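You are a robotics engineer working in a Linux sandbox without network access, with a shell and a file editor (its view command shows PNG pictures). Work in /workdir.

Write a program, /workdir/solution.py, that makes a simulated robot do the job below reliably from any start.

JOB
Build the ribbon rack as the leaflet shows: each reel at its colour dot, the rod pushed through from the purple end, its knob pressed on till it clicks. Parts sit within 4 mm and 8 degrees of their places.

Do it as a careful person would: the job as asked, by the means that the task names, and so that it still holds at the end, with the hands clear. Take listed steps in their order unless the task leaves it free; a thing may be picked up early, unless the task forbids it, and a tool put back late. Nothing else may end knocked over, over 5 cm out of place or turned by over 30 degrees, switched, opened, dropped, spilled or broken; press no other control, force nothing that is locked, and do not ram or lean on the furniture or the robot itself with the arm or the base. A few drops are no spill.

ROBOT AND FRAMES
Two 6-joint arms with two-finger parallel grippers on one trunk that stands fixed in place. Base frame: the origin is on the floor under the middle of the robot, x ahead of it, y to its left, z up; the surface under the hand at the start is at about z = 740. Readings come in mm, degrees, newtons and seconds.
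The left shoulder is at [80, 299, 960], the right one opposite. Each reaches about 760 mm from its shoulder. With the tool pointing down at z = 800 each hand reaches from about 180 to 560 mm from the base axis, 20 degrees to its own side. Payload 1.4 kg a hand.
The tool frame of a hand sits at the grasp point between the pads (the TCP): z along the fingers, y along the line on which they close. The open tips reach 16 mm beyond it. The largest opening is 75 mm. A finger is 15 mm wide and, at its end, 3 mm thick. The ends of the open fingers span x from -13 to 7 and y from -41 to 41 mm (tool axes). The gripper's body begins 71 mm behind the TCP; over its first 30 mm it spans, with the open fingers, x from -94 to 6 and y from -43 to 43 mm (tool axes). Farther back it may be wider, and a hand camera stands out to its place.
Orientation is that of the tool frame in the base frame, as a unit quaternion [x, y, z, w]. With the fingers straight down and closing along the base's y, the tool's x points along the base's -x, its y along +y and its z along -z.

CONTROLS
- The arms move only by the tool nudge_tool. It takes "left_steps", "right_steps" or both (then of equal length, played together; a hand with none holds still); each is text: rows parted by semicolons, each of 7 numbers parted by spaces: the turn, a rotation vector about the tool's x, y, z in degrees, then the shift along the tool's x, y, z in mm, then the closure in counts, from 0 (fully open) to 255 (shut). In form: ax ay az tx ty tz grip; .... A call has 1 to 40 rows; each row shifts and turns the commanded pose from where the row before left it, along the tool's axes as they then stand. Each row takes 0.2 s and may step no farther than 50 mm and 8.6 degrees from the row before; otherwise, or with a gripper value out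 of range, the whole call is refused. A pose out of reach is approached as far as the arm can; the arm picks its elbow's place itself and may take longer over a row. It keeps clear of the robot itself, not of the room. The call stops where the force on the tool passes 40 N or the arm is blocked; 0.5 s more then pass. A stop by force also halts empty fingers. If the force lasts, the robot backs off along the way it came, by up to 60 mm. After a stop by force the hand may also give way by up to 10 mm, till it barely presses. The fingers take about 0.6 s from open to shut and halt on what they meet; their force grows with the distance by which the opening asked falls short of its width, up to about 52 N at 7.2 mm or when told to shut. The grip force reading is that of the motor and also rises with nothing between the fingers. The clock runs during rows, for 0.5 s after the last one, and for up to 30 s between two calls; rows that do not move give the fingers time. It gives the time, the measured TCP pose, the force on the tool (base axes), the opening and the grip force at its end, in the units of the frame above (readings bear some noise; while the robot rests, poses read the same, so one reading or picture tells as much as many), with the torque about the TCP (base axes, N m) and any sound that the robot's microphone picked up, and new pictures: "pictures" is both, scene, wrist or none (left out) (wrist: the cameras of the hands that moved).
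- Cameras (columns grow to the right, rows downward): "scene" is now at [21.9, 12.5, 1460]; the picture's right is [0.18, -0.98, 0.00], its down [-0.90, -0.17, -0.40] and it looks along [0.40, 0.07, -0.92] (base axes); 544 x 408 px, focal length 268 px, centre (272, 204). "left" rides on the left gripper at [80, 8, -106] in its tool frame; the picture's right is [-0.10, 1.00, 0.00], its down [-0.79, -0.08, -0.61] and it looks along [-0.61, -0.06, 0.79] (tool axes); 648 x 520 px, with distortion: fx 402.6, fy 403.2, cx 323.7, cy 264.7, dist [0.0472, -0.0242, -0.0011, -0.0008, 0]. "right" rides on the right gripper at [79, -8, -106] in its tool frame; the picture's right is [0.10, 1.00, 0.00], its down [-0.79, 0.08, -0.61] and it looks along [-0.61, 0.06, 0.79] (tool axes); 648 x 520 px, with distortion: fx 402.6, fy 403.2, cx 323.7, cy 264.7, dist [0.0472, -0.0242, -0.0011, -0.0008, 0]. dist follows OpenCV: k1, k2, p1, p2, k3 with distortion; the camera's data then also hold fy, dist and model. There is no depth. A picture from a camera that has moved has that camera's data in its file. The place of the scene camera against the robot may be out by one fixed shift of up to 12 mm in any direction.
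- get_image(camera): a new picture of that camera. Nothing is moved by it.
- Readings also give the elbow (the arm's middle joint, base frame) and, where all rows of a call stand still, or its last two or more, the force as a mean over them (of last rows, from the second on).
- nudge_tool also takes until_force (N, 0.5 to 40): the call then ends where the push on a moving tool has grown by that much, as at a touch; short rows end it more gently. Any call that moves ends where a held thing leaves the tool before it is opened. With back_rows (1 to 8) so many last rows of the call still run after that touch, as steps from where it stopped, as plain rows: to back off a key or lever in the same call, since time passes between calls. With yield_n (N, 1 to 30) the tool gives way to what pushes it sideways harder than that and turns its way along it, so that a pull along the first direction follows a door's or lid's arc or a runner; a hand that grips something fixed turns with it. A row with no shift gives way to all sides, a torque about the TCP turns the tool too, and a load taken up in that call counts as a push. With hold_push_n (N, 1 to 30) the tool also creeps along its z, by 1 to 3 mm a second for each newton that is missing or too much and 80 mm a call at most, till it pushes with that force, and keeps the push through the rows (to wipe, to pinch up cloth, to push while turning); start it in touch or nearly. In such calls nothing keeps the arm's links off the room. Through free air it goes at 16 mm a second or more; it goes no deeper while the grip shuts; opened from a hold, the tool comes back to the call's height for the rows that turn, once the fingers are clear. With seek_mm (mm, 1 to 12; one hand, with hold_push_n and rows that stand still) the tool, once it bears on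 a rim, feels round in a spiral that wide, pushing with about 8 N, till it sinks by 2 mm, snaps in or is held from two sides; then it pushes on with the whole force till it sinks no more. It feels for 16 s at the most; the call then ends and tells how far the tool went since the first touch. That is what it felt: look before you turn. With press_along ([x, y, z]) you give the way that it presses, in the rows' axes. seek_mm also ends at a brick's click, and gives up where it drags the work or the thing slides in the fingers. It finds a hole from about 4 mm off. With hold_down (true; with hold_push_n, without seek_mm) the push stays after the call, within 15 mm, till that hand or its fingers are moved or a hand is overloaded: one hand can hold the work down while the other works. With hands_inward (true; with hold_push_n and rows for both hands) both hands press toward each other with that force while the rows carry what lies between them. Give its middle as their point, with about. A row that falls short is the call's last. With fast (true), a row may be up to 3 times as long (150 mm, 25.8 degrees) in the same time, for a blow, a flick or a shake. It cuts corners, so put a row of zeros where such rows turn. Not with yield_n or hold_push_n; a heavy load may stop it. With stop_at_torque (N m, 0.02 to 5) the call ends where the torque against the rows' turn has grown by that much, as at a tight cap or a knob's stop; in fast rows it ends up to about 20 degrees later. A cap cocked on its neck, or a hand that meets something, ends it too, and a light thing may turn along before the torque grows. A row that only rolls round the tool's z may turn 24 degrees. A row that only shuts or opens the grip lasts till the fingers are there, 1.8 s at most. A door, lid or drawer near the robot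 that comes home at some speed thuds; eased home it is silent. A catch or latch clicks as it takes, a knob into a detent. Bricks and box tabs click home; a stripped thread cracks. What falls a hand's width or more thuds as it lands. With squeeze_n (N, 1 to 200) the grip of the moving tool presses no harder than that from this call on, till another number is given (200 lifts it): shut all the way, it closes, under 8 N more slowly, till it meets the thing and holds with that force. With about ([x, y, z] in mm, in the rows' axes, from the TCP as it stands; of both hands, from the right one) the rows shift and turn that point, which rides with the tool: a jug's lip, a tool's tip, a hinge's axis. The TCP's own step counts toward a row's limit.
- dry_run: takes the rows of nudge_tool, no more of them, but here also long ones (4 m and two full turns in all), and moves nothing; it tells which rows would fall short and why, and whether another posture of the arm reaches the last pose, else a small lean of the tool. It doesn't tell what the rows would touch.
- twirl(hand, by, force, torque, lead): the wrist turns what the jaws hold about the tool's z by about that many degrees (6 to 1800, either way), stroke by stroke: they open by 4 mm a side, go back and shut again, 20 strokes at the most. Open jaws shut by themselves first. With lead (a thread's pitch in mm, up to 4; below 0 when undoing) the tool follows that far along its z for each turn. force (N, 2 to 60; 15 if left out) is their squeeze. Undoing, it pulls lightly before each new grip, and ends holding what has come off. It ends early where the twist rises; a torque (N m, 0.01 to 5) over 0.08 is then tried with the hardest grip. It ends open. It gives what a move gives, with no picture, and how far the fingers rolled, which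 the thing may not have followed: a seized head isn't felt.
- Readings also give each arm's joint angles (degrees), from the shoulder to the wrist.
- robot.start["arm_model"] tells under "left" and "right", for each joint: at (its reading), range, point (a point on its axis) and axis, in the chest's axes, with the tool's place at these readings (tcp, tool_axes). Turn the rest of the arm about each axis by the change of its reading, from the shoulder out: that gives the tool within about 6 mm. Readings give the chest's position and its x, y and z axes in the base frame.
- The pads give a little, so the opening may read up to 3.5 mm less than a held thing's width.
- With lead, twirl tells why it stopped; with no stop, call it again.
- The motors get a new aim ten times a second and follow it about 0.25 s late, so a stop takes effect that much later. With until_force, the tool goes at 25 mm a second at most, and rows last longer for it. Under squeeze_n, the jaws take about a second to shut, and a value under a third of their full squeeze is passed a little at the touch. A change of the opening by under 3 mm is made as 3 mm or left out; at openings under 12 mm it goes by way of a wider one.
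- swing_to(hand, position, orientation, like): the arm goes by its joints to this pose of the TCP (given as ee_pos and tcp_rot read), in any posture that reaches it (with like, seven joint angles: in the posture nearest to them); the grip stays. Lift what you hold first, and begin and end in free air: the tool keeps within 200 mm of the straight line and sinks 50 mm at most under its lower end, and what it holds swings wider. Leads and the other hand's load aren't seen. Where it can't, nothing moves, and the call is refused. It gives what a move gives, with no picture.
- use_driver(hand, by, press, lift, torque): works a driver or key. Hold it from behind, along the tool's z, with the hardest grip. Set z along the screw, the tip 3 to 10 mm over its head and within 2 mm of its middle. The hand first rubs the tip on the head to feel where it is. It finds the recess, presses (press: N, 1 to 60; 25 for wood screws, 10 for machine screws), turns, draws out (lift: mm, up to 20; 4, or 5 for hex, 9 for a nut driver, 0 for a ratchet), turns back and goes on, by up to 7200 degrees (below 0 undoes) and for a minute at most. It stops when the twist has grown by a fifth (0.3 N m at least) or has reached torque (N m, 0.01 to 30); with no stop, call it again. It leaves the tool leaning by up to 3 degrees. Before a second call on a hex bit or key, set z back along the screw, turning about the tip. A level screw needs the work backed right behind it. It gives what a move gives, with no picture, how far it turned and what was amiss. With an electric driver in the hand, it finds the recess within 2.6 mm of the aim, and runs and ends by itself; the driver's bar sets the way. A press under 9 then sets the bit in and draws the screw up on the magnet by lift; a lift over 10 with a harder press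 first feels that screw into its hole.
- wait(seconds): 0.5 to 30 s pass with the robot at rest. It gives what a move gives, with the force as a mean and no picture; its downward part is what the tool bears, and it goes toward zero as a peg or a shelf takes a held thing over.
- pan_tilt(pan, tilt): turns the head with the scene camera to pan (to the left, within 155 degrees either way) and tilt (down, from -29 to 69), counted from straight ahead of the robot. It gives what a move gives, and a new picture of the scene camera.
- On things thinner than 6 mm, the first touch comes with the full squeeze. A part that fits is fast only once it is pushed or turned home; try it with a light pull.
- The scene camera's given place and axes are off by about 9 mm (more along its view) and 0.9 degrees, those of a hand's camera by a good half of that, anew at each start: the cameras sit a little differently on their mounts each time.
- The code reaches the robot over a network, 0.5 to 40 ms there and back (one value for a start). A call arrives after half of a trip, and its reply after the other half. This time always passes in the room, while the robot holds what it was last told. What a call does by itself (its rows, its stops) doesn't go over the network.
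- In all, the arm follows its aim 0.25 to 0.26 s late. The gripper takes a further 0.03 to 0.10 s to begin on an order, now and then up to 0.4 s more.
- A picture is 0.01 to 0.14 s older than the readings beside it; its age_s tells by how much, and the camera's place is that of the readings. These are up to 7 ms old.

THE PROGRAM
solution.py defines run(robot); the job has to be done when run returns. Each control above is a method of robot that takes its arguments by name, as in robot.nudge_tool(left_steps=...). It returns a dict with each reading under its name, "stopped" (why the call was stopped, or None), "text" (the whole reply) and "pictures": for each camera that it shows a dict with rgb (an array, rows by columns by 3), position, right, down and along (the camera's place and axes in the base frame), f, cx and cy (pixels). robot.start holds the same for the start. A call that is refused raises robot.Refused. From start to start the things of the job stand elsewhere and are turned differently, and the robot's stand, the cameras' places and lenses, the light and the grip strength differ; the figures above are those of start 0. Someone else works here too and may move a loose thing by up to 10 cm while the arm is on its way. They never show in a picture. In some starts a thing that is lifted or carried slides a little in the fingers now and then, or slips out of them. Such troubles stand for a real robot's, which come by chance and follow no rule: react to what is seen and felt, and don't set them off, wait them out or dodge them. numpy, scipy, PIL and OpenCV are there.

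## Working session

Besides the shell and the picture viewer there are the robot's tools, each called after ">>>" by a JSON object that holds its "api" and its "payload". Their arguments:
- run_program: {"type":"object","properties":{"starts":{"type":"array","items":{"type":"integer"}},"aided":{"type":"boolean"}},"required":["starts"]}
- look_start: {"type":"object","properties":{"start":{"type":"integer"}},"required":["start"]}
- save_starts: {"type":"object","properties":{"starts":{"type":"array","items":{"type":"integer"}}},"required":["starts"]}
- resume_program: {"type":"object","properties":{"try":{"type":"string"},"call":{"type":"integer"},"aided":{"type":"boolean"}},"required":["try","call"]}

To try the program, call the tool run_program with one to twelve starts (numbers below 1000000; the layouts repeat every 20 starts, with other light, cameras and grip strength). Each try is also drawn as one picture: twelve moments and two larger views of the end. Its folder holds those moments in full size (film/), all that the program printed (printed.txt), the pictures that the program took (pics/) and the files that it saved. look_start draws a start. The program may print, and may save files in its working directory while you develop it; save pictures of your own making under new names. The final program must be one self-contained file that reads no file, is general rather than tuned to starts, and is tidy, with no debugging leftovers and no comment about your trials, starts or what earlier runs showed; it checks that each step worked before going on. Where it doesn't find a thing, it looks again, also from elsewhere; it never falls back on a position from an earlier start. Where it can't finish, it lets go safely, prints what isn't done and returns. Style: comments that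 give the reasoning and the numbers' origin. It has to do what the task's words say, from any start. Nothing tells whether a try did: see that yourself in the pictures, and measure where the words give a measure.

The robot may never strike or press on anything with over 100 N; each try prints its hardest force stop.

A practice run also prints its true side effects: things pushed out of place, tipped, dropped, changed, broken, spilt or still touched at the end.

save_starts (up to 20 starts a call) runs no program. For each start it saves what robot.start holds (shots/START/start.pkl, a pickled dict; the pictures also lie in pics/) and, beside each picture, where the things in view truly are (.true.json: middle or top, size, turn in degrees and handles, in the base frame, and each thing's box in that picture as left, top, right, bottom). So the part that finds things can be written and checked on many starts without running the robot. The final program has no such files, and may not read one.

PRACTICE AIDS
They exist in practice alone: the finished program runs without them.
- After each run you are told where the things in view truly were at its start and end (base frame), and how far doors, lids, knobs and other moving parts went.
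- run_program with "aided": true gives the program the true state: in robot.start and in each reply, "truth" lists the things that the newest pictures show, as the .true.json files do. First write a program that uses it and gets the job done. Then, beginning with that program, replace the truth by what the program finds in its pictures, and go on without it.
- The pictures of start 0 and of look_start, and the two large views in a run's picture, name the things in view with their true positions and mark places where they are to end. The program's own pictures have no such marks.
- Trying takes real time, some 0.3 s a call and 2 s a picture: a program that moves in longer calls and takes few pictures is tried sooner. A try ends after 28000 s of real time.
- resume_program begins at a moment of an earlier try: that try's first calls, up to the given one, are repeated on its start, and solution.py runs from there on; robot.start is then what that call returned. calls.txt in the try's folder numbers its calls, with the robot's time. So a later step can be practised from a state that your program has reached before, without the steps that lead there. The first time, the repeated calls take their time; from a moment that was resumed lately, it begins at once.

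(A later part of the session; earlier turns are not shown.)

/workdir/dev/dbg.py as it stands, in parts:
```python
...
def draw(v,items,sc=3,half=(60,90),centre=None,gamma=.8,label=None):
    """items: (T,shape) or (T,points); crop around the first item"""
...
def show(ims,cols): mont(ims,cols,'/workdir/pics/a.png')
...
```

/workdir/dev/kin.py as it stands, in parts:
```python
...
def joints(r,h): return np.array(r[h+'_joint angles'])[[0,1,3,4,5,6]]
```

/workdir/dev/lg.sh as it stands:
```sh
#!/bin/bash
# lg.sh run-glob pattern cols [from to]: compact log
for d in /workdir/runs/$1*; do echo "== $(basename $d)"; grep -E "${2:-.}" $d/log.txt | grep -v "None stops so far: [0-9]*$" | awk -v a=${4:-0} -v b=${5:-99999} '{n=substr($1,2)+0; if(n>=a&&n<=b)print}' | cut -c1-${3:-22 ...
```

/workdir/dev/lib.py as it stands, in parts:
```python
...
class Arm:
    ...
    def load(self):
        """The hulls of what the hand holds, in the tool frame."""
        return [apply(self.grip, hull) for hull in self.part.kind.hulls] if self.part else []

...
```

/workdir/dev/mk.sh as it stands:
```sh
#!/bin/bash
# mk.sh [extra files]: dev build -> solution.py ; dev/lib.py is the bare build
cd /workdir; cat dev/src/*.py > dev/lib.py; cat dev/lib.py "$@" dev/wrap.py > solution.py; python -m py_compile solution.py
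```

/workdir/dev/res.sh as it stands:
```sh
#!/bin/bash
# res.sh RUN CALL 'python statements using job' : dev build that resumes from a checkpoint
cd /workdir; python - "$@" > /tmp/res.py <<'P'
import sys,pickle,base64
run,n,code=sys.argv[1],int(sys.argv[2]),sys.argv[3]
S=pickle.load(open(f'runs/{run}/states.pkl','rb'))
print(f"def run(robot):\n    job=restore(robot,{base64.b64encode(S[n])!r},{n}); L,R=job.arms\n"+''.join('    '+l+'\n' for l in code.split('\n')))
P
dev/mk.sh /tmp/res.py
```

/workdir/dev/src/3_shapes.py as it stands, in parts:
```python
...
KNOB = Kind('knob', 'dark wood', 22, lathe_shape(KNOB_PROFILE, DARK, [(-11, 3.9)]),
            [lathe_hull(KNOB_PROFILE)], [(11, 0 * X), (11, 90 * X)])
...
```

```bash
cd /workdir; dev/py <<'P'
import pickle
for run,a,b in (('022_start42',910,921),('022_start29',243,252),('022_start52',726,738)):
    print(run)
    for r in pickle.load(open(f'runs/{run}/joints.pkl','rb')):
        if a<=r['n']<=b: print(r['n'],r['side'][0],len(r['aims']),r['ok'],'q',r['q'].round(1),'aim-q',(r['aims'][-1]-r['q']).round(1),'F',r['W'][:3], r['T'][:3,3].round(0))
P
grep -n "^91[1-4]" runs/022_start42/calls.txt | cut -c1-300
```

```text
022_start42
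910 l 4 True q [  7.1  53.2  67.6  60.   57.6 -81. ] aim-q [  6.5   0.3  -0.4  -3.  -15.8   1.1] F [ 0.3 18.1  0.4] [533. 185. 808.]
910 r 4 True q [ 27.7  60.9  55.6  46.5  58.5 -57.2] aim-q [  5.5  -0.6  -1.1 -13.2 -11.6   1.1] F [ -2.2 -18.3   0.8] [528.  -1. 801.]
911 l 4 True q [  7.3  53.2  67.7  59.8  57.9 -79.5] aim-q [  8.    0.4  -0.7  -4.4 -17.2   1.5] F [ 1.  23.4  3.2] [532. 184. 808.]
911 r 4 True q [ 28.1  61.8  53.8  47.7  59.3 -57. ] aim-q [  6.9   0.1  -2.5 -14.9 -12.6   2.2] F [ -3.6 -22.8   0.9] [528.   1. 800.]
912 l 4 False q [  7.4  53.2  67.6  59.8  58.  -79.4] aim-q [  8.9   0.5  -0.9  -5.  -18.8   1.9] F [-1.1 23.5  2.8] [532. 184. 808.]
912 r 4 False q [ 28.1  61.8  53.8  47.7  59.3 -57. ] aim-q [  7.8   0.5  -3.7 -16.3 -14.    2.7] F [ -4.7 -22.7   1.8] [528.   1. 800.]
914 l 8 True q [  6.4  54.   66.8  61.4  56.6 -83.9] aim-q [-3.5  0.2  2.  -0.  -0.3 -1.4] F [-1.9 16.7  5.9] [533. 190. 807.]
915 l 2 True q [  6.5  53.8  67.6  60.8  55.8 -84.1] aim-q [-3.5  0.3  1.2  0.6  0.5 -1.2] F [-0.4 16.9  3.1] [532. 188. 805.]
916 l 5 True q [ 10.4  51.   63.5  66.7  39.7 -87. ] aim-q [-7.  -1.5 -0.2  2.4 16.2  1.9] F [ 0.7 -0.6 -0.3] [520. 114. 868.]
917 l 2 True q [ 10.1  50.9  63.6  66.9  38.8 -87.4] aim-q [-6.7 -1.5 -0.3  2.2 17.1  2.2] F [ 0.3 -0.1 -0.4] [519. 114. 870.]
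918 r 5 True q [ 32.1  61.9  53.1  36.6  57.1 -56.3] aim-q [-0.2 -0.3  0.7  3.1 -0.4  1. ] F [  2.  -18.5   0.9] [543.  59. 817.]
919 r 2 True q [ 34.   61.7  53.1  28.   53.5 -52.8] aim-q [-2.1 -0.1  0.7 11.8  3.2 -2.5] F [  2.2 -10.7  -1.3] [547.  98. 838.]
920 r 5 False q [ 34.   61.7  53.1  28.   53.5 -52.8] aim-q [-1.5 -4.7  0.1  3.5 -1.2 -0.5] F [  2.2 -10.7  -1.3] [547.  98. 838.]
022_start29
244 r 19 False q [ 30.8 -38.2 150.9  46.7  88.9 -24.6] aim-q [36.4 -9.6  7.2  7.5 31.6 85.4] F [ 0.  -0.9  0.2] [ 197. -242.  889.]
245 r 10 False q [ 30.9 -38.2 150.9  46.7  88.9 -24.6] aim-q [ 36.7 -15.1   9.    7.5  27.5  44.3] F [1.1 0.6 0.2] [ 197. -242.  889.]
246 r 17 False q [ 30.9 -38.2 150.9  46.7  88.9 -24.6] aim-q [ -2.   21.7 -13.9   8.4   7.7  81.7] F [ 0.7 -0.2  0.8] [ 197. -242.  889.]
247 r 2 True q [ 31.3 -38.6 151.   46.7  89.3 -24.3] aim-q [-0.6  0.3 -0.3  0.4 -0.4 -0.5] F [-0.7 -0.1  0.2] [ 197. -242.  889.]
248 r 17 False q [ 31.4 -38.6 151.   46.6  89.3 -24.3] aim-q [ -4.5  41.1 -15.   -5.2   0.7  51.9] F [ 0.4  0.5 -0.3] [ 197. -242.  889.]
250 l 2 True q [-22.7   1.  113.2  69.5  91.  -26.1] aim-q [-0.2  0.3 -0.5  0.5 -0.2 -0.5] F [-0.5 -0.3 -0.4] [270. 402. 940.]
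251 l 2 True q [-22.7   1.  113.2  69.5  91.  -26.1] aim-q [-0.2  0.3 -0.5  0.5 -0.2 -0.5] F [-0.7  0.7 -0.1] [270. 402. 940.]
252 r 2 True q [ 31.4 -38.8 151.1  46.7  89.3 -23.9] aim-q [-0.2  0.2 -0.3  0.3  0.  -0.6] F [ 0.6  0.2 -0.6] [ 196. -242.  889.]
022_start52
726 l 2 True q [  4.9  46.9  79.1  50.2  57.3 -89.3] aim-q [ 0.2 -0.2 -0.2  0.2 -0.  -0.2] F [0.9 0.  0.1] [508. 217. 806.]
727 l 2 True q [  4.7  46.9  79.2  50.3  57.3 -89.1] aim-q [ 0.2 -0.3 -0.2  0.   0.   0.4] F [ 0.1 -0.5 -0.2] [507. 217. 805.]
728 l 2 True q [  4.6  46.9  79.1  50.5  57.3 -89.6] aim-q [ 0.1 -0.3 -0.2 -0.2 -0.  -0.1] F [-0.7  0.6  0.1] [507. 217. 805.]
730 l 2 True q [  4.6  46.9  79.2  50.1  56.9 -88.7] aim-q [-0.  -0.2 -0.2 -0.3 -0.6  0.3] F [0.6 0.5 0.1] [508. 216. 806.]
731 l 2 True q [  4.7  46.9  79.1  50.1  56.9 -88.4] aim-q [-0.  -0.3 -0.2  0.1 -0.1  0.1] F [-0.8 -0.1 -0.6] [508. 216. 806.]
732 l 2 True q [  4.7  46.9  79.1  50.2  56.9 -88.8] aim-q [ 0.  -0.3 -0.2 -0.  -0.1 -0.2] F [-1.5  0.4  0.1] [508. 216. 806.]
733 l 2 True q [  4.7  46.9  79.1  50.2  56.9 -88.9] aim-q [-0.1 -0.3 -0.2  0.1 -0.  -0.4] F [-1.2 -0.1 -0.2] [508. 216. 806.]
734 l 2 True q [  4.7  46.9  78.8  50.5  56.9 -88.9] aim-q [ 0.  -0.3  0.1 -0.2 -0.  -0. ] F [-1.   0.4 -0.2] [508. 216. 807.]
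735 l 2 True q [  5.2  46.9  78.7  50.5  57.7 -88.5] aim-q [ 0.2 -0.3 -0.1  0.1  0.3  0.3] F [-0.1 -0.1 -0.1] [508. 215. 806.]
736 l 2 True q [  5.1  46.9  78.7  50.5  57.7 -88.3] aim-q [ 0.1 -0.3 -0.2  0.1 -0.   0.5] F [-0.5  0.3  0.5] [508. 215. 807.]
737 l 2 True q [  5.1  46.9  78.7  50.5  57.7 -88.1] aim-q [ 0.  -0.3 -0.2  0.1 -0.1  0.3] F [-1.1  0.   0. ] [508. 215. 807.]
738 l 3 True q [  6.3  46.9  78.3  50.2  58.3 -87.3] aim-q [ 0.3 -0.3  0.2 -0.6  0.4  0.5] F [-0.9  0.2  0. ] [509. 208. 808.]
911:911 1312.9 s nudge_tool
912:912 1313.6 s nudge_tool
913:913 1315.1 s wait
914:914 1317.3 s nudge_tool
```

```bash
cd /workdir
dev/res.sh 022_start52 739 '
def tr():
    r = robot.get_image(camera="scene"); t = {x["name"]: x for x in r["truth"] if "centre" in x}
    log("TR", [(k, t[k]["centre"], t[k].get("yaw"), t[k].get("tilt")) for k in ("end knob","rack rod","rack base") if k in t])
    L.look(); R.look()
tr()
P0 = job.play; cnt=[0]
def play(aims, pressing=False):
    if len(aims)==2:
        cnt[0]+=1
        d = robot.dry_run(**{f"{a.side}_steps": a.rows(p) for a,p in aims.items()}); log("DRY", {k:v for k,v in d.items() if k=="text" or cnt[0]==1 and k not in ("pictures","truth")})
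    P0(aims, pressing)
    if cnt[0] in (2,4,7,9,10): tr()
job.play = play
job.squeeze()'; grep -c . solution.py
```

```text
1519
```

>>> {"api": "resume_program", "payload": {"try": "022_start52", "call": 739, "aided": true}}

```text
start 52: the program ran to its end; ended at 1007 s after 40 calls; force stops 0; side effects: ribbon rod is still touched; ribbon knob is still touched; picture: runs/023_start52/film.png
truly, at the start (base frame, mm): rack divider middle [428.0, -120.0, 777.0], turned -90.0 degrees; end plate middle [428.0, -170.0, 777.0], turned -90.0 degrees; rack divider middle [428.0, -220.0, 777.0], turned -90.0 degrees; rack divider middle [528.0, -120.0, 777.0], turned -90.0 degrees; rack divider middle [528.0, -170.0, 777.0], turned -90.0 degrees; end plate middle [528.0, -220.0, 777.0], turned -90.0 degrees; ribbon reel middle [438.0, 315.0, 776.0], turned 179.0 degrees; ribbon reel middle [543.0, 315.0, 776.0], turned 178.0 degrees; ribbon reel middle [438.0, 365.0, 776.0], turned 179.0 degrees; ribbon reel middle [438.0, 265.0, 776.0], turned 178.0 degrees; rack rod middle [643.0, 57.0, 766.0], turned 0.0 degrees; end knob middle [643.0, 243.0, 759.0], turned -93.0 degrees; rack base middle [509.0, 85.0, 761.0], turned -90.0 degrees; ribbon project board middle [523.0, 70.0, 753.0], turned -90.0 degrees
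truly, at the end (base frame, mm): end plate middle [513.0, 173.0, 781.0], turned -90.0 degrees; end plate middle [512.0, 13.0, 781.0], turned -90.0 degrees; ribbon reel middle [512.0, 153.0, 794.0], turned 0.0 degrees; ribbon reel middle [513.0, 121.0, 794.0], turned 0.0 degrees; ribbon reel middle [513.0, 93.0, 794.0], turned 0.0 degrees; ribbon reel middle [513.0, 62.0, 794.0], turned 0.0 degrees; ribbon reel middle [513.0, 32.0, 794.0], turned 0.0 degrees; rack rod middle [513.0, 89.0, 795.0], turned 0.0 degrees; end knob middle [514.0, 194.0, 795.0], turned -11.0 degrees; ribbon project board middle [523.0, 70.0, 753.0], turned -90.0 degrees; rack base middle [509.0, 92.0, 761.0], turned -90.0 degrees; leaflet middle [833.0, 135.0, 873.0], turned -85.0 degrees
   job.squeeze()
    ~~~~~~~~~~~^^
  File "solution.py", line 1575, in squeeze
    self.play(aims, True)
    ~~~~~~~~~^^^^^^^^^^^^
  File "solution.py", line 1710, in play
    P0(aims, pressing)
    ~~^^^^^^^^^^^^^^^^
  File "solution.py", line 1752, in _play
    try: _P0(s, aims, pressing, **o); r = True
         ~~~^^^^^^^^^^^^^^^^^^^^^^^^
  File "solution.py", line 957, in play
    raise Trouble(reply['stopped']) if reply['stopped'] else OutOfReach(arm)
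<run_path>.Trouble: stopped in row 2 (left hand): the arm was blocked (arm near the other arm); the commanded pose is now the measured one
```

```bash
cd /workdir; dev/lg.sh 023 "TR |DRY|press" 330 | cut -c1-420; dev/v.py 023_start52 2 1.2 741r:150,120,520,420 742r:150,120,520,420 772r:150,120,520,420 773r:150,120,520,420
```

```text
== 023_start52
[740] TR [('end knob', [512.0, 199.0, 795.0], -12.0, 86), ('rack rod', [511.0, 87.0, 795.0], 0.0, 90), ('rack base', [509.0, 92.0, 761.0], -90.0, 0)]
[743] DRY {'stopped': None, 'text': 'every row is in reach', 'every row is in reach': ''}
[744] press 2.0 [-2.1 1. -0.1] [-0.36 -3.35 0.58] [0.4 -0.9 -0.2] [0.33 1.96 0.44]
[745] DRY {'text': 'every row is in reach'}
[747] TR [('end knob', [513.0, 195.0, 796.0], -10.0, 86), ('rack rod', [512.0, 89.0, 796.0], 0.0, 90), ('rack base', [509.0, 92.0, 761.0], -90.0, 0)]
[749] press 4.0 [0.3 3.3 -0.7] [0.41 -6.55 0.9] [0.5 -3.9 -0.2] [-0.92 4.58 0.7]
[750] DRY {'text': 'every row is in reach'}
[751] press 6.0 [-0.7 6.1 -0.4] [-0.07 -8.48 1.21] [0.1 -7.7 0.] [-2.29 6.27 1.2]
[752] DRY {'text': 'every row is in reach'}
[754] TR [('end knob', [513.0, 195.0, 796.0], -11.0, 86), ('rack rod', [512.0, 89.0, 796.0], 0.0, 90), ('rack base', [509.0, 92.0, 761.0], -90.0, 0)]
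[756] press 8.0 [-0.6 8.7 -0.4] [0.48 -9.47 1.06] [-1.6 -9.9 0.1] [-2.16 7.55 1.93]
[757] DRY {'text': 'every row is in reach'}
[758] press 10.0 [0.8 10.8 -1.] [1.29 -10.5 2.06] [-3.6 -12.9 0.] [-2.11 8.41 2.17]
[759] DRY {'text': 'every row is in reach'}
[760] press 12.0 [-0.5 12.7 -0.1] [1.74 -11.07 1.67] [-0.4 -14.9 0.] [-1.58 9.44 1.68]
[761] DRY {'text': 'every row is in reach'}
[763] TR [('end knob', [515.0, 195.0, 796.0], -11.0, 86), ('rack rod', [513.0, 89.0, 796.0], -1.0, 90), ('rack base', [509.0, 92.0, 761.0], -90.0, 0)]
[765] press 14.0 [0. 13.8 -0.3] [2.27 -11.97 1.68] [-0.5 -16. 0.3] [-1.09 10.48 1.77]
[766] DRY {'text': 'every row is in reach'}
[767] press 16.0 [-2.4 17. 0.1] [2.4 -12.92 1.24] [-2.3 -18.7 -0.6] [-1.33 11.29 1.84]
[768] DRY {'text': 'every row is in reach'}
[770] TR [('end knob', [515.0, 195.0, 796.0], -11.0, 86), ('rack rod', [513.0, 90.0, 796.0], -1.0, 90), ('rack base', [509.0, 92.0, 761.0], -90.0, 0)]
[772] press 18.0 [-0.5 17.5 0.8] [2.52 -14.02 1.44] [-2. -21.4 1.1] [-1.56 12.15 1.8]
[773] DRY {'text': 'right hand would fall short: row 3 (row 3: the arm would meet the other arm; short by 4.0 mm and 1.0 degrees; another posture of the arm reaches the last pose)'}
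[775] TR [('end knob', [515.0, 195.0, 796.0], -11.0, 86), ('rack rod', [514.0, 90.0, 796.0], -1.0, 90), ('rack base', [509.0, 92.0, 761.0], -90.0, 0)]
[777] press 20.0 [-0.9 19.1 1.3] [2.51 -14.35 1.44] [0.4 -22.5 1.] [-1.61 13.11 1.99]
[778] DRY {'text': 'every row is in reach'}
 P0(aims, pressing)
 try: _P0(s, aims, pressing, **o); r = True
```

View /workdir/pics/a.png

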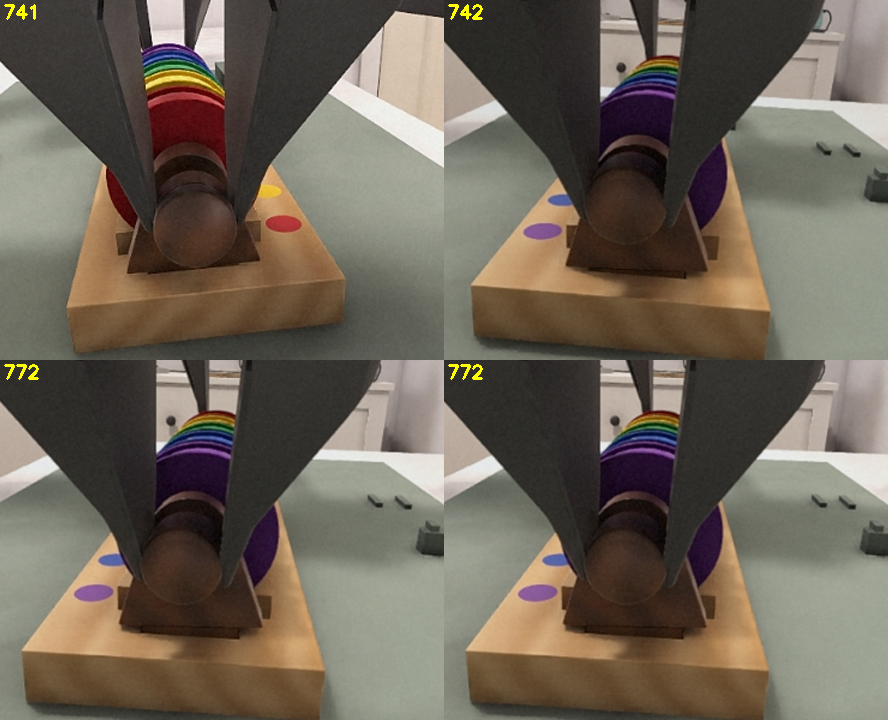

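```bash
cd /workdir; for s in 31 52 42 43 44 45; do dev/lg.sh 022_start$s "T held end knob|refine knob|took knob|grip knob|found knob|  pitch" 150 | tail -n +3 | awk 'NR<=7'; echo; done; dev/lg.sh 021 "T held end knob|took knob|  pitch" 150 | head -30
```

```text
[705] found knob [129.38 153.37 -7.94 -0.44 0.1 -0.42]
[705] pitch 15 up 14.0
[709] refine knob [-0.31 1.67 -4.16 0. 0. -0.58] 23 0.5
[716] took knob 20.3 [-0.74 0.3 -0.13 -0.09 -0.32 0.17]
[721] T held end knob [1.33 -5.74 -0.1] -1.0 89
[721] grip knob [0. 0.02 -0.29 0.02 0. 0.] 10 0.4 10
[722] T held end knob [1.33 -5.75 0.19] -1.0 89

[705] found knob [132.89 153.22 -6.4 -0.23 0.14 -0.9]
[705] pitch 15 up 14.0
[709] refine knob [-0.84 -1.19 -3.68 0.01 -0. 1.8] 31 0.67
[714] took knob 20.8 [0.1 -0.01 1.09 -0.26 0.2 -0.07]
[719] T held end knob [1.26 -0.59 1.86] -3.0 89
[719] grip knob [0.05 -0.03 0.19 0.29 -0. -0.] 14 0.56 SLID 12
[720] T held end knob [1.21 -0.56 1.67] -3.0 89

[860] found knob [131.39 153.07 -6.32 -0.21 -0.29 -4.43]
[860] pitch 25 up 14.0
[864] refine knob [-2.15 1.24 -1.92 -0. 0. -0.23] 24 0.52
[868] took knob 20.3 [-0.23 0.06 0.59 -0.05 0.33 0.09]
[876] T held end knob [1.15 -3.23 -1.82] -1.0 88
[881] T held end knob [0.49 -3.03 -2.41] -1.0 88
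[881] grip knob [0.02 0.08 -0.99 0.04 0. 0.] 12 0.5 12

[639] found knob [137.12 155.84 -7.65 -0.31 -0.03 0.14]
[639] pitch 0 up 11.820824822872055
[643] refine knob [2.62 -2.83 -0.94 0.01 -0. -0.04] 43 0.93
[650] took knob 20.8 [1.01 0.16 1.67 0. 0.06 -0.08]
[655] T held end knob [-1.4 3.95 1.17] -3.0 90
[655] grip knob [-0.03 0.02 0.85 -0.29 -0. 0.] 10 0.48 SLID 9
[656] T held end knob [-1.37 3.93 0.32] -3.0 90

[593] found knob [131.19 160.55 -7.23 -0.38 -0.02 1.37]
[593] pitch 0 up 11.812872475765062
[597] refine knob [0.13 -2.82 -4.01 0.02 -0. 0.3] 30 0.65
[600] took knob 21.1 [-0.48 0.48 -0.68 0.16 -0.12 -0.2]
[605] T held end knob [0.24 1.12 1.84] -67.0 89
[605] grip knob [-0.01 -0.11 0.69 0.11 0. 0.] 12 0.52 12
[606] T held end knob [0.25 1.24 1.15] -66.0 89

[615] found knob [131.92 158.46 -7.58 -0.51 0.13 0.05]
[615] pitch 0 up 11.818497117066954
[619] refine knob [0.53 -3.35 -4.17 0.02 -0. 0.05] 46 1.0
[622] took knob 20.9 [-0.32 0.22 -0.23 0.01 -0.16 0.06]
[627] T held end knob [0.14 1.31 2.66] -48.0 90
[627] grip knob [-0.05 -0.01 1.03 2.33 -0. 0.] 14 0.61 SLID 12
[628] T held end knob [0.18 1.33 1.64] -48.0 90

== 021_start24
[483] pitch 0 up 11.819920072751415
[527] pitch 0 up 11.820402082698479
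[534] took knob 20.9 [-0.41 0.33 0.63 0.06 -0.11 -0.46]
[539] T held end knob [0.22 2.11 3.16] -25.0 90
[540] T held end knob [0.25 2.17 2.08] -25.0 90
[549] T held end knob [0.45 2.44 0.82] -90.0 88
== 021_start29
== 021_start31
== 021_start37
[598] pitch 0 up 11.806082288604557
[660] pitch 0 up 11.814993099721391
[679] took knob 20.9 [-0.66 -0.17 -1.62 -0.69 -0.27 -0.59]
[684] T held end knob [0.22 2.57 2.18] -43.0 90
[685] T held end knob [0.27 2.61 1.17] -42.0 90
[694] T held end knob [-0.27 2.92 1.93] -72.0 88
== 021_start40
== 021_start42
```

```bash
cd /workdir; dev/v.py 022_start31 4 2.5 709:230,200,390,360 721:270,220,400,350 779:270,220,400,350 786:270,220,400,350 845:270,220,400,350 803:270,220,400,350; dev/lg.sh 022_start31 "knob" 120 880 1000 | head -20
```

```text
== 022_start31
[890] T new end knob [496. 181. 759.] -17.0 90
[892] saw knob [-9.75 126.55 -6.83 -0.19 -0.07 159.76]
[896] guess knob 0.82 [45, 45] [488.79 184.34 757.4 0.02 0.1 163.32]
[896] guess knob 0.47 [24, 19] [488.51 185.99 758.09 84.83 -33.81 -28.6]
[896] guess knob 0.81 [46, 43] [488.81 183.09 758.09 0.01 0.04 162.89]
[896] guess knob 0.59 [27, 27] [489.36 183.59 759.92 37.29 -106.01 -107.15]
[896] guess knob 0.58 [40, 27] [488.72 184.63 758.02 -0.02 0. -16.62]
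[896] guess knob 0.48 [30, 29] [488.66 186.99 757.55 -41.27 -103.97 106.23]
[896] guess knob 0.48 [23, 33] [488.58 183.45 758.73 -0.04 0.01 -16.73]
[896] guess knob 0.44 [22, 33] [488.82 183.62 759.18 -86.05 -30.03 27.83]
[896] found knob [-11.44 128.71 -6.84 -0.19 0.01 163.14]
[900] refine knob [0.58 3.23 -1.19 0. -0. 0.3] 28 0.61
[915] took knob 20.7 [1.1 1.54 0.45 0.05 -0.35 -0.4]
[923] T held end knob [1.09 -1.1 2.98] 179.0 90
[935] T held end knob [0.62 -1.24 2.75] 179.0 90
[935] grip knob [-0.01 -0.07 0.16 0.18 0. -0.] 15 0.65 15
[936] T held end knob [0.63 -1.17 2.59] 179.0 90
[945] T held end knob [0.7 -0.62 1.81] -178.0 90
[969] T new end knob [512. 155. 793.] -180.0 90
```

View /workdir/pics/a.png

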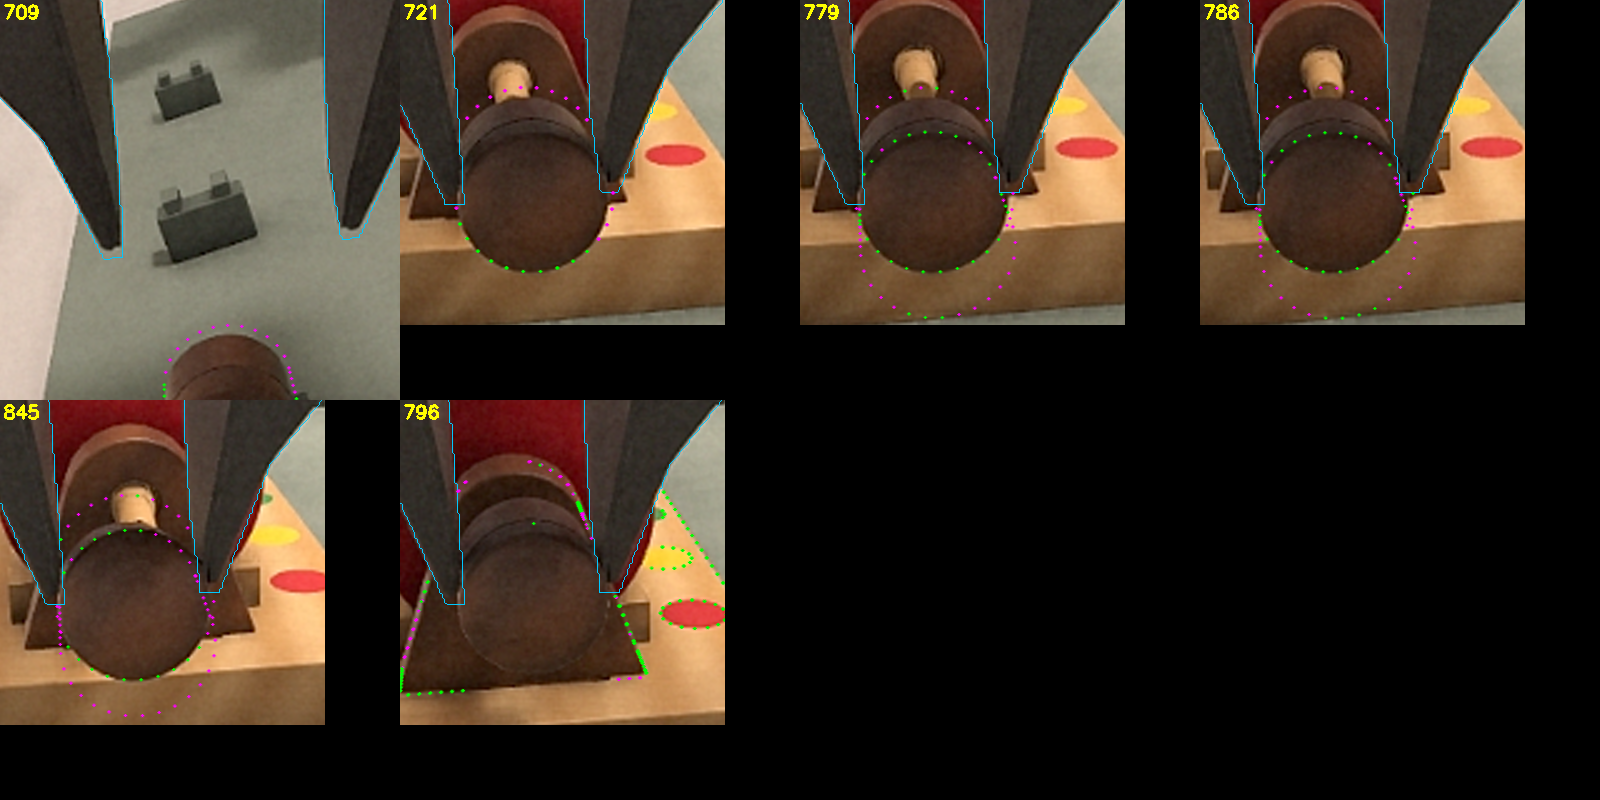

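```bash
cd /workdir; dev/py <<'P'
ims=[]
for run,ns in (('022_start45',(619,627)),('022_start31',(709,721)),('022_start52',(709,719)),('022_start44',(597,605))):
    V=load(run)
    for n in ns:
        v=V[n]; T=v.marks[-1][2]
        ims.append(draw(v,[(T,KNOB.shape)],4,(50,55)))
        ims.append(draw(v,[(T,np.array([[0,0,0.]]))],4,(50,55)))
show(ims,8)
P
grep -n "KNOB" dev/src/3_shapes.py
```

```text
139:KNOB_PROFILE = [(-11, 10.2), (-10.4, 11), (7.6, 11), (11, 5.2)]
197:KNOB = Kind('knob', 'dark wood', 22, lathe_shape(KNOB_PROFILE, DARK, [(-11, 3.9)]),
198:            [lathe_hull(KNOB_PROFILE)], [(11, 0 * X), (11, 90 * X)])
199:KINDS = END_PLATE, DIVIDER, *REELS.values(), ROD, KNOB
```

View /workdir/pics/a.png

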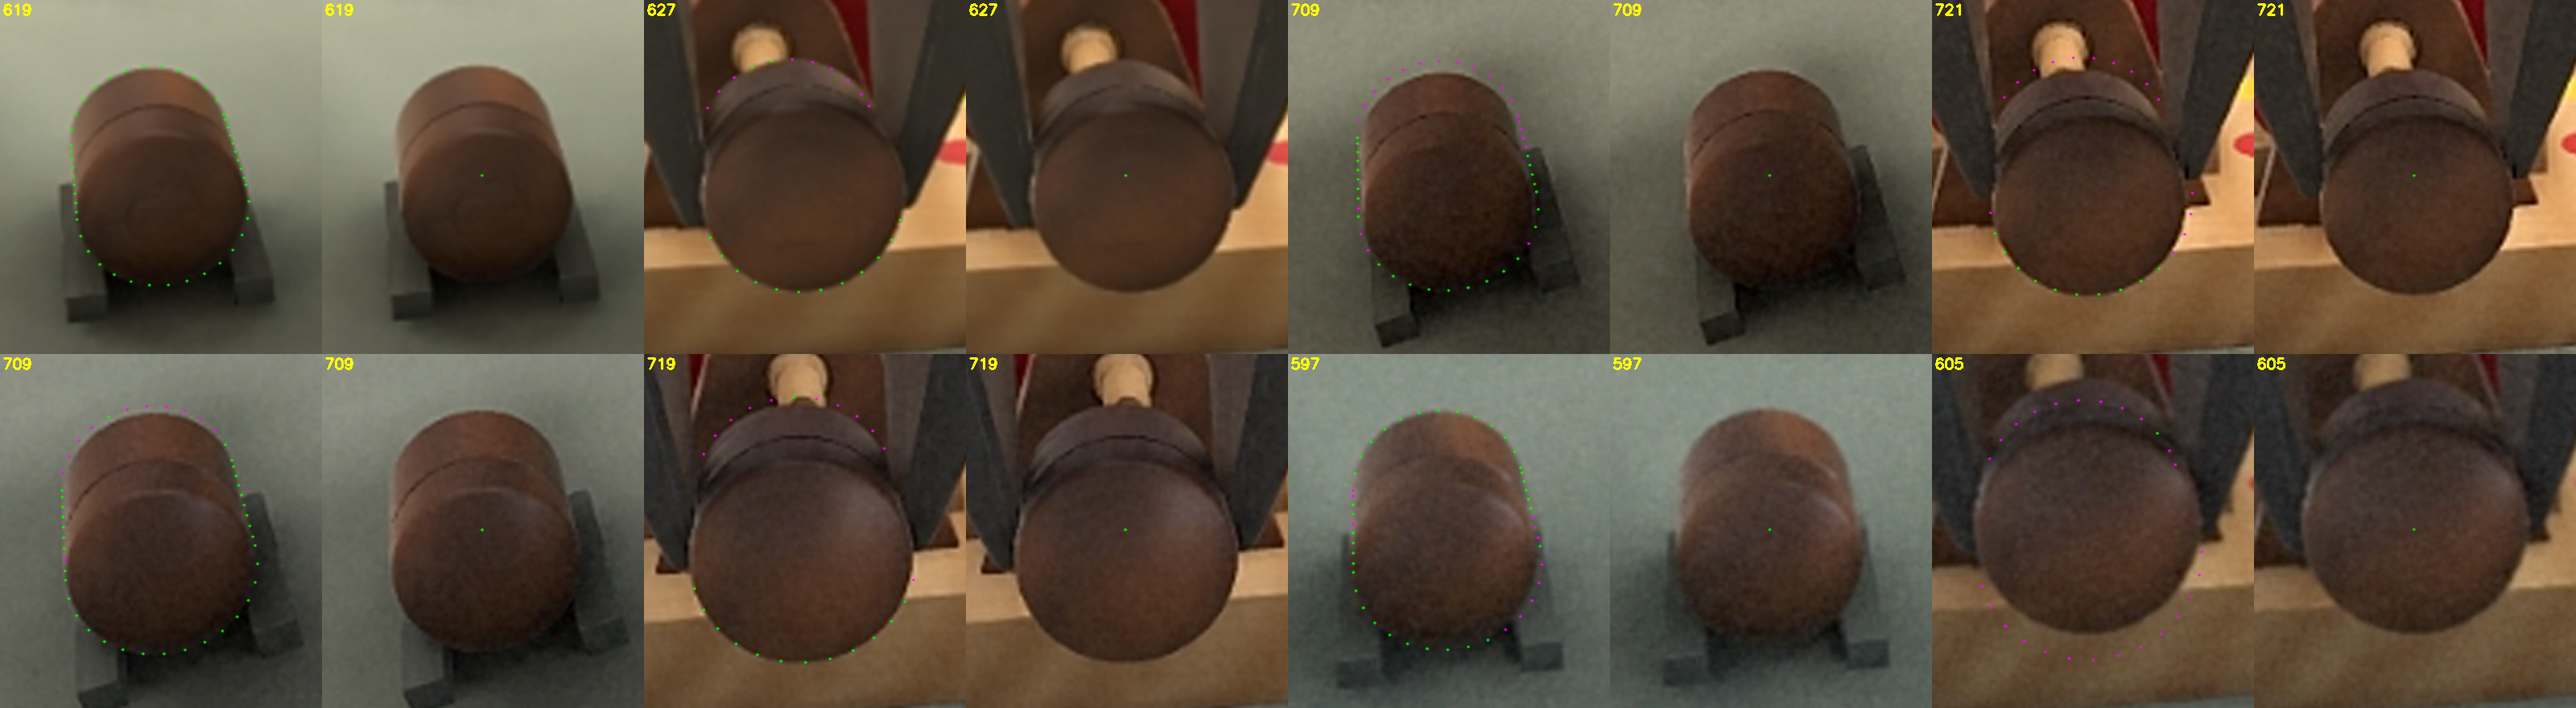

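```bash
cd /workdir; cat dev/src/2_vision.py; cat dev/src/1_geo.py | sed -n 1,80p
```

```text
# ---------------------------------------------------------------- pictures

class View:
    """One picture, its lens and the camera's pose."""

    def __init__(self, picture):
        self.rgb = np.asarray(picture['rgb'], np.float32)
        self.f = np.array([picture['f'], picture.get('fy', picture['f'])], float)
        self.c = np.array([picture['cx'], picture['cy']], float)
        self.dist = np.array(picture.get('dist', np.zeros(5)), float)
        axes = np.array([picture['right'], picture['down'], picture['along']], float).T
        self.pose = frame(Rotation.from_matrix(axes).as_matrix(), picture['position'])
        self.free = np.ones(self.rgb.shape[:2], np.uint8)   # 0 where the hand hides the view

    def project(self, T, P):
        """Pixels of the points P of a thing that has the pose T."""
        P = apply(inv(self.pose) @ T, P)
        xy = np.clip(P[..., :2] / np.maximum(P[..., 2:], 1), -1.6, 1.6)
        x, y = xy[..., 0], xy[..., 1]
        k1, k2, p1, p2, k3 = self.dist
        r = x * x + y * y
        g = 1 + r * (k1 + r * (k2 + r * k3))
        return self.c + self.f * np.stack([x * g + 2 * p1 * x * y + p2 * (r + 2 * x * x),
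                                           y * g + 2 * p2 * x * y + p1 * (r + 2 * y * y)], -1)

    def rays(self, uv):
        lens = np.array([[self.f[0], 0, self.c[0]], [0, self.f[1], self.c[1]], [0, 0, 1]])
        xy = cv2.undistortPoints(np.asarray(uv, float).reshape(-1, 1, 2), lens, self.dist)[:, 0]
        return unit(np.c_[xy, np.ones(len(xy))]) @ self.pose[:3, :3].T

    def at_height(self, uv, z):
        d = self.rays(uv)
        return self.pose[:3, 3] + d * (z - self.pose[2, 3]) / np.minimum(d[:, 2:], -.02)

    def eye(self, T):
        return apply(inv(T), self.pose[:3, 3])

    def sample(self, uv):
        uv = np.asarray(uv, np.float32)
        return cv2.remap(self.rgb, uv[..., 0], uv[..., 1], cv2.INTER_LINEAR,
                         borderMode=cv2.BORDER_REPLICATE)

    def paint(self, hulls, T=np.eye(4)):
        """The pixels that convex bodies, given by their corners, cover."""
        mask = np.zeros_like(self.free)
        for hull in hulls:
            if apply(inv(self.pose) @ T, hull)[:, 2].min() > 1:
                corners = np.round(16 * self.project(T, hull)).astype(np.int32)
                cv2.fillConvexPoly(mask, cv2.convexHull(corners), 1, cv2.LINE_8, 4)
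        return mask

    def without(self, hulls, T=np.eye(4)):
        """This view less what these bodies hide."""
        view = copy.copy(self)
        view.free = self.free & ~cv2.dilate(self.paint(hulls, T), np.ones((5, 5), np.uint8))
        return view

    def shows(self, uv):
        h, w = self.free.shape
        u, v = np.round(uv[..., 0]).astype(int), np.round(uv[..., 1]).astype(int)
        inside = (u > 3) & (u < w - 4) & (v > 3) & (v < h - 4)
        return inside & (self.free[v.clip(0, h - 1), u.clip(0, w - 1)] > 0)


# Ratios of the colour channels hardly change with shade; the 8 keeps dark noise down.

def redness(c):
    return np.log((c[..., 0] + 8) / (c[..., 1] + 8))


def yellowness(c):
    return np.log((c[..., 1] + 8) / (c[..., 2] + 8))


def light(c):
    return np.log(c.mean(-1) + 8)


def warmth(c):
    return redness(c) + .5 * yellowness(c)


def chroma(c):
    return np.hypot(redness(c), yellowness(c))


def woodiness(c):
    r, y = redness(c), yellowness(c)
    glare = ramp(c[..., 0], 235, 248)     # in bright light pale wood clips to yellow or white
    return np.maximum(ramp(r, .03, .12) * ramp(r, .9, .75) * ramp(y, .05, .15), glare) * ramp(y, .95, .8)


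def hue_step(a, b):
    return np.hypot(redness(a) - redness(b), yellowness(a) - yellowness(b))


# How well the colours inside (i) and outside (o) suit an edge of each kind, from 0 to 1.
WOOD, PALE, DARK, SLOT, DOT, REEL, FINGER, HOLE = range(8)
SUITS = {
    WOOD: lambda i, o: np.maximum(ramp(warmth(i) - warmth(o), .04, .2),
                                  ramp(hue_step(i, o), .4, .6) * woodiness(i)),
    PALE: lambda i, o: np.maximum(SUITS[WOOD](i, o), ramp(light(i) - light(o), .05, .25)
                                  * woodiness(i) * (1 - .5 * woodiness(o))),
    DARK: lambda i, o: np.maximum(SUITS[WOOD](i, o), ramp(light(o) - light(i), .2, .5) * woodiness(i)),
    SLOT: lambda i, o: ramp(light(o) - light(i), .03, .25) * ramp(warmth(i), .2, .35),
    DOT: lambda i, o: ramp(hue_step(i, o), .1, .25) * ramp(light(i) - light(o), -1.2, -.9),
    REEL: lambda i, o: np.maximum(ramp(chroma(i), .25, .45) * ramp(hue_step(i, o), .15, .35),
                                  ramp(chroma(i), .08, .2) * ramp(light(o) - light(i), .3, .7) * .6),
    FINGER: lambda i, o: (ramp(chroma(i), .35, .2) * ramp(light(i), 5.1, 4.8)
                          * ramp(abs(light(o) - light(i)) + 2 * hue_step(i, o), .05, .4)),
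    HOLE: lambda i, o: ramp(abs(light(o) - light(i)) + hue_step(i, o), .03, .2),
}


def suits(kind, inner, outer):
    out = np.zeros(inner.shape[:-1])
    for k in np.unique(kind):
        out[kind == k] = SUITS[k](inner[kind == k], outer[kind == k])
    return out


def outline_in(view, T, shape):
    """The shape's edge points, their pixels, their outward normals there, and their kinds."""
    P, along, outward, kind = shape(view.eye(T))
    uv = view.project(T, P)
    n = unit((view.project(T, P + .2 * along) - uv)[:, ::-1] * [1, -1])
    n *= np.where(np.sum(n * (view.project(T, P + .2 * outward) - uv), 1) < 0, -1, 1)[:, None]
    return P, uv, n, kind


def find_edges(view, T, shape, reach):
    """Looks across the expected outline, reach pixels either way, for the best edge."""
    P, uv, n, kind = outline_in(view, T, shape)
    s = np.arange(-reach - 3, reach + 3.01, .5)
    across = uv[:, None] + s[:, None] * n[:, None]
    along = (n[:, ::-1] * [1, -1])[:, None]
    strip = np.mean([view.sample(across + k * along) for k in range(-2, 3)], 0)
    slope = norm(strip[:, 2:] - strip[:, :-2])[:, 4:-4]
    before, here, after = slope[:, :-2], slope[:, 1:-1], slope[:, 2:]
    m, s = here.shape[1], s[6:-6]
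    inner = (strip[:, :m] + strip[:, 2:m + 2]) / 2
    outer = (strip[:, 10:m + 10] + strip[:, 12:m + 12]) / 2
    score = ((here >= before) & (here > after)) * suits(kind, inner, outer)
    score *= np.sqrt(ramp(here / (inner + outer + 1).mean(-1), .015, .15))
    score *= 1 - .5 * (s / reach) ** 2
    best = np.arange(len(uv)), score.argmax(1)
    a, b, c = before[best], here[best], after[best]
    offset = s[best[1]] + np.clip(.25 * (a - c) / np.minimum(a - 2 * b + c, -1e-6), -.5, .5)
    seen = view.shows(uv)
    return P[seen], (uv + offset[:, None] * n)[seen], n[seen], score[best][seen]


class Fit:
    """Fits a thing's pose to its edges; sights are pairs of a view and a shape.

    spread is how far the pose may lie from prior (3 x mm, 3 x degrees, in the thing's axes);
    it settles what the views leave open. Afterwards count is the number of outline points that
    lie on an edge, and share their part of all those that are shown."""

    def __init__(self, sights, T, spread, reaches=(8, 5, 3, 2), prior=None):
        prior, spread = T if prior is None else prior, np.array(spread, float)
        for reach in reaches:
            edges = [find_edges(view, T, shape, reach) for view, shape in sights]
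            score = np.concatenate([e[3] for e in edges])

            def misses(T):
                return np.concatenate([np.sum((view.project(T, P) - uv) * n, 1)
                                       for (view, _), (P, uv, n, _) in zip(sights, edges)])

            for i in range(3):
                miss = misses(T)
                J = np.array([misses(T @ step) - miss for step in SMALL_STEPS]).T / .01
                w = score / (1 + (miss / max(.6, reach / (1.5 + i))) ** 2) ** 2 / (1 + reach / 4) ** 2
                H = J.T @ (J * w[:, None]) + np.diag(spread ** -2)
                pull = J.T @ (w * miss) + six(inv(prior) @ T) / spread ** 2
                T = T @ twist(-np.linalg.solve(H, pull))
        self.pose = T
        self.count = int(np.sum((abs(misses(T)) < 1) & (score > .15)))
        self.shown = len(score)
        self.share = self.count / max(1, self.shown)


SMALL_STEPS = [twist(x) for x in .01 * np.eye(6)]


def grid(*spans):
    """All combinations of values from -a to a in steps of b, for each (a, b)."""
    axes = [np.arange(-a, a + .01, b) for a, b in spans]
    return np.stack(np.meshgrid(*axes), -1).reshape(-1, len(spans))


def best_of(sights, T, poses):
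    """Of poses near T, the one whose outline suits the pictures best."""
    total = 0
    for view, shape in sights:
        P, _, n, kind = outline_in(view, T, shape)
        uv = view.project(np.eye(4), np.einsum('kij,pj->pki', poses[:, :3, :3], P) + poses[:, :3, 3])
        score = suits(kind, view.sample(uv - 2.5 * n[:, None]), view.sample(uv + 2.5 * n[:, None]))
        total = total + (score * view.shows(uv)).sum(0)
    return poses[np.argmax(total)]


def best_shift(sights, T, *spans):
    """The best pose on a grid of shifts along the first camera's axes."""
    steps = grid(*spans) @ sights[0][0].pose[:3, :3].T
    poses = np.tile(T, (len(steps), 1, 1))
    poses[:, :3, 3] += steps
    return best_of(sights, T, poses)


import copy

import cv2
import numpy as np
from scipy.optimize import least_squares
from scipy.spatial.transform import Rotation

X, Y, Z = np.eye(3)


# ---------------------------------------------------------------- geometry
# Poses are 4 x 4 matrices; lengths are in mm and angles in degrees.

def frame(R=None, p=(0, 0, 0)):
    T = np.eye(4)
    if R is not None:
        T[:3, :3] = R
    T[:3, 3] = p
    return T


def shift(*p):
    return frame(None, np.ravel(p))


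def turn(v):
    return frame(Rotation.from_rotvec(np.radians(v)).as_matrix())


def twist(x):
    return shift(x[:3]) @ turn(x[3:])


def inv(T):
    return frame(T[:3, :3].T, -T[:3, :3].T @ T[:3, 3])


def apply(T, P):
    return np.asarray(P, float) @ T[:3, :3].T + T[:3, 3]


def angles(T):
    return np.degrees(Rotation.from_matrix(T[:3, :3]).as_rotvec())


def six(T):
    return np.r_[T[:3, 3], angles(T)]


def gap(A, B):
    """Shift and turn, in the outer frame's axes, that take pose B to pose A."""
    return np.r_[A[:3, 3] - B[:3, 3], angles(A @ inv(B))]


def norm(v):
    return np.linalg.norm(v, axis=-1)


def unit(v):
    v = np.asarray(v, float)
    return v / np.maximum(norm(v), 1e-9)[..., None]


def ramp(x, zero, one):
    return np.clip((x - zero) / (one - zero), 0, 1)


def between(A, B, s):
    return frame((A @ turn(s * angles(inv(A) @ B)))[:3, :3], (1 - s) * A[:3, 3] + s * B[:3, 3])


def hand_down(yaw=0., lean=0., pitch=0.):
    """Fingers down with the camera towards the robot; then leant away from the camera,
    turned about the vertical, and pitched so that the fingers point forward."""
    return turn(-pitch * Y) @ turn(yaw * Z) @ turn(-lean * Y) @ turn(180 * Y)
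```

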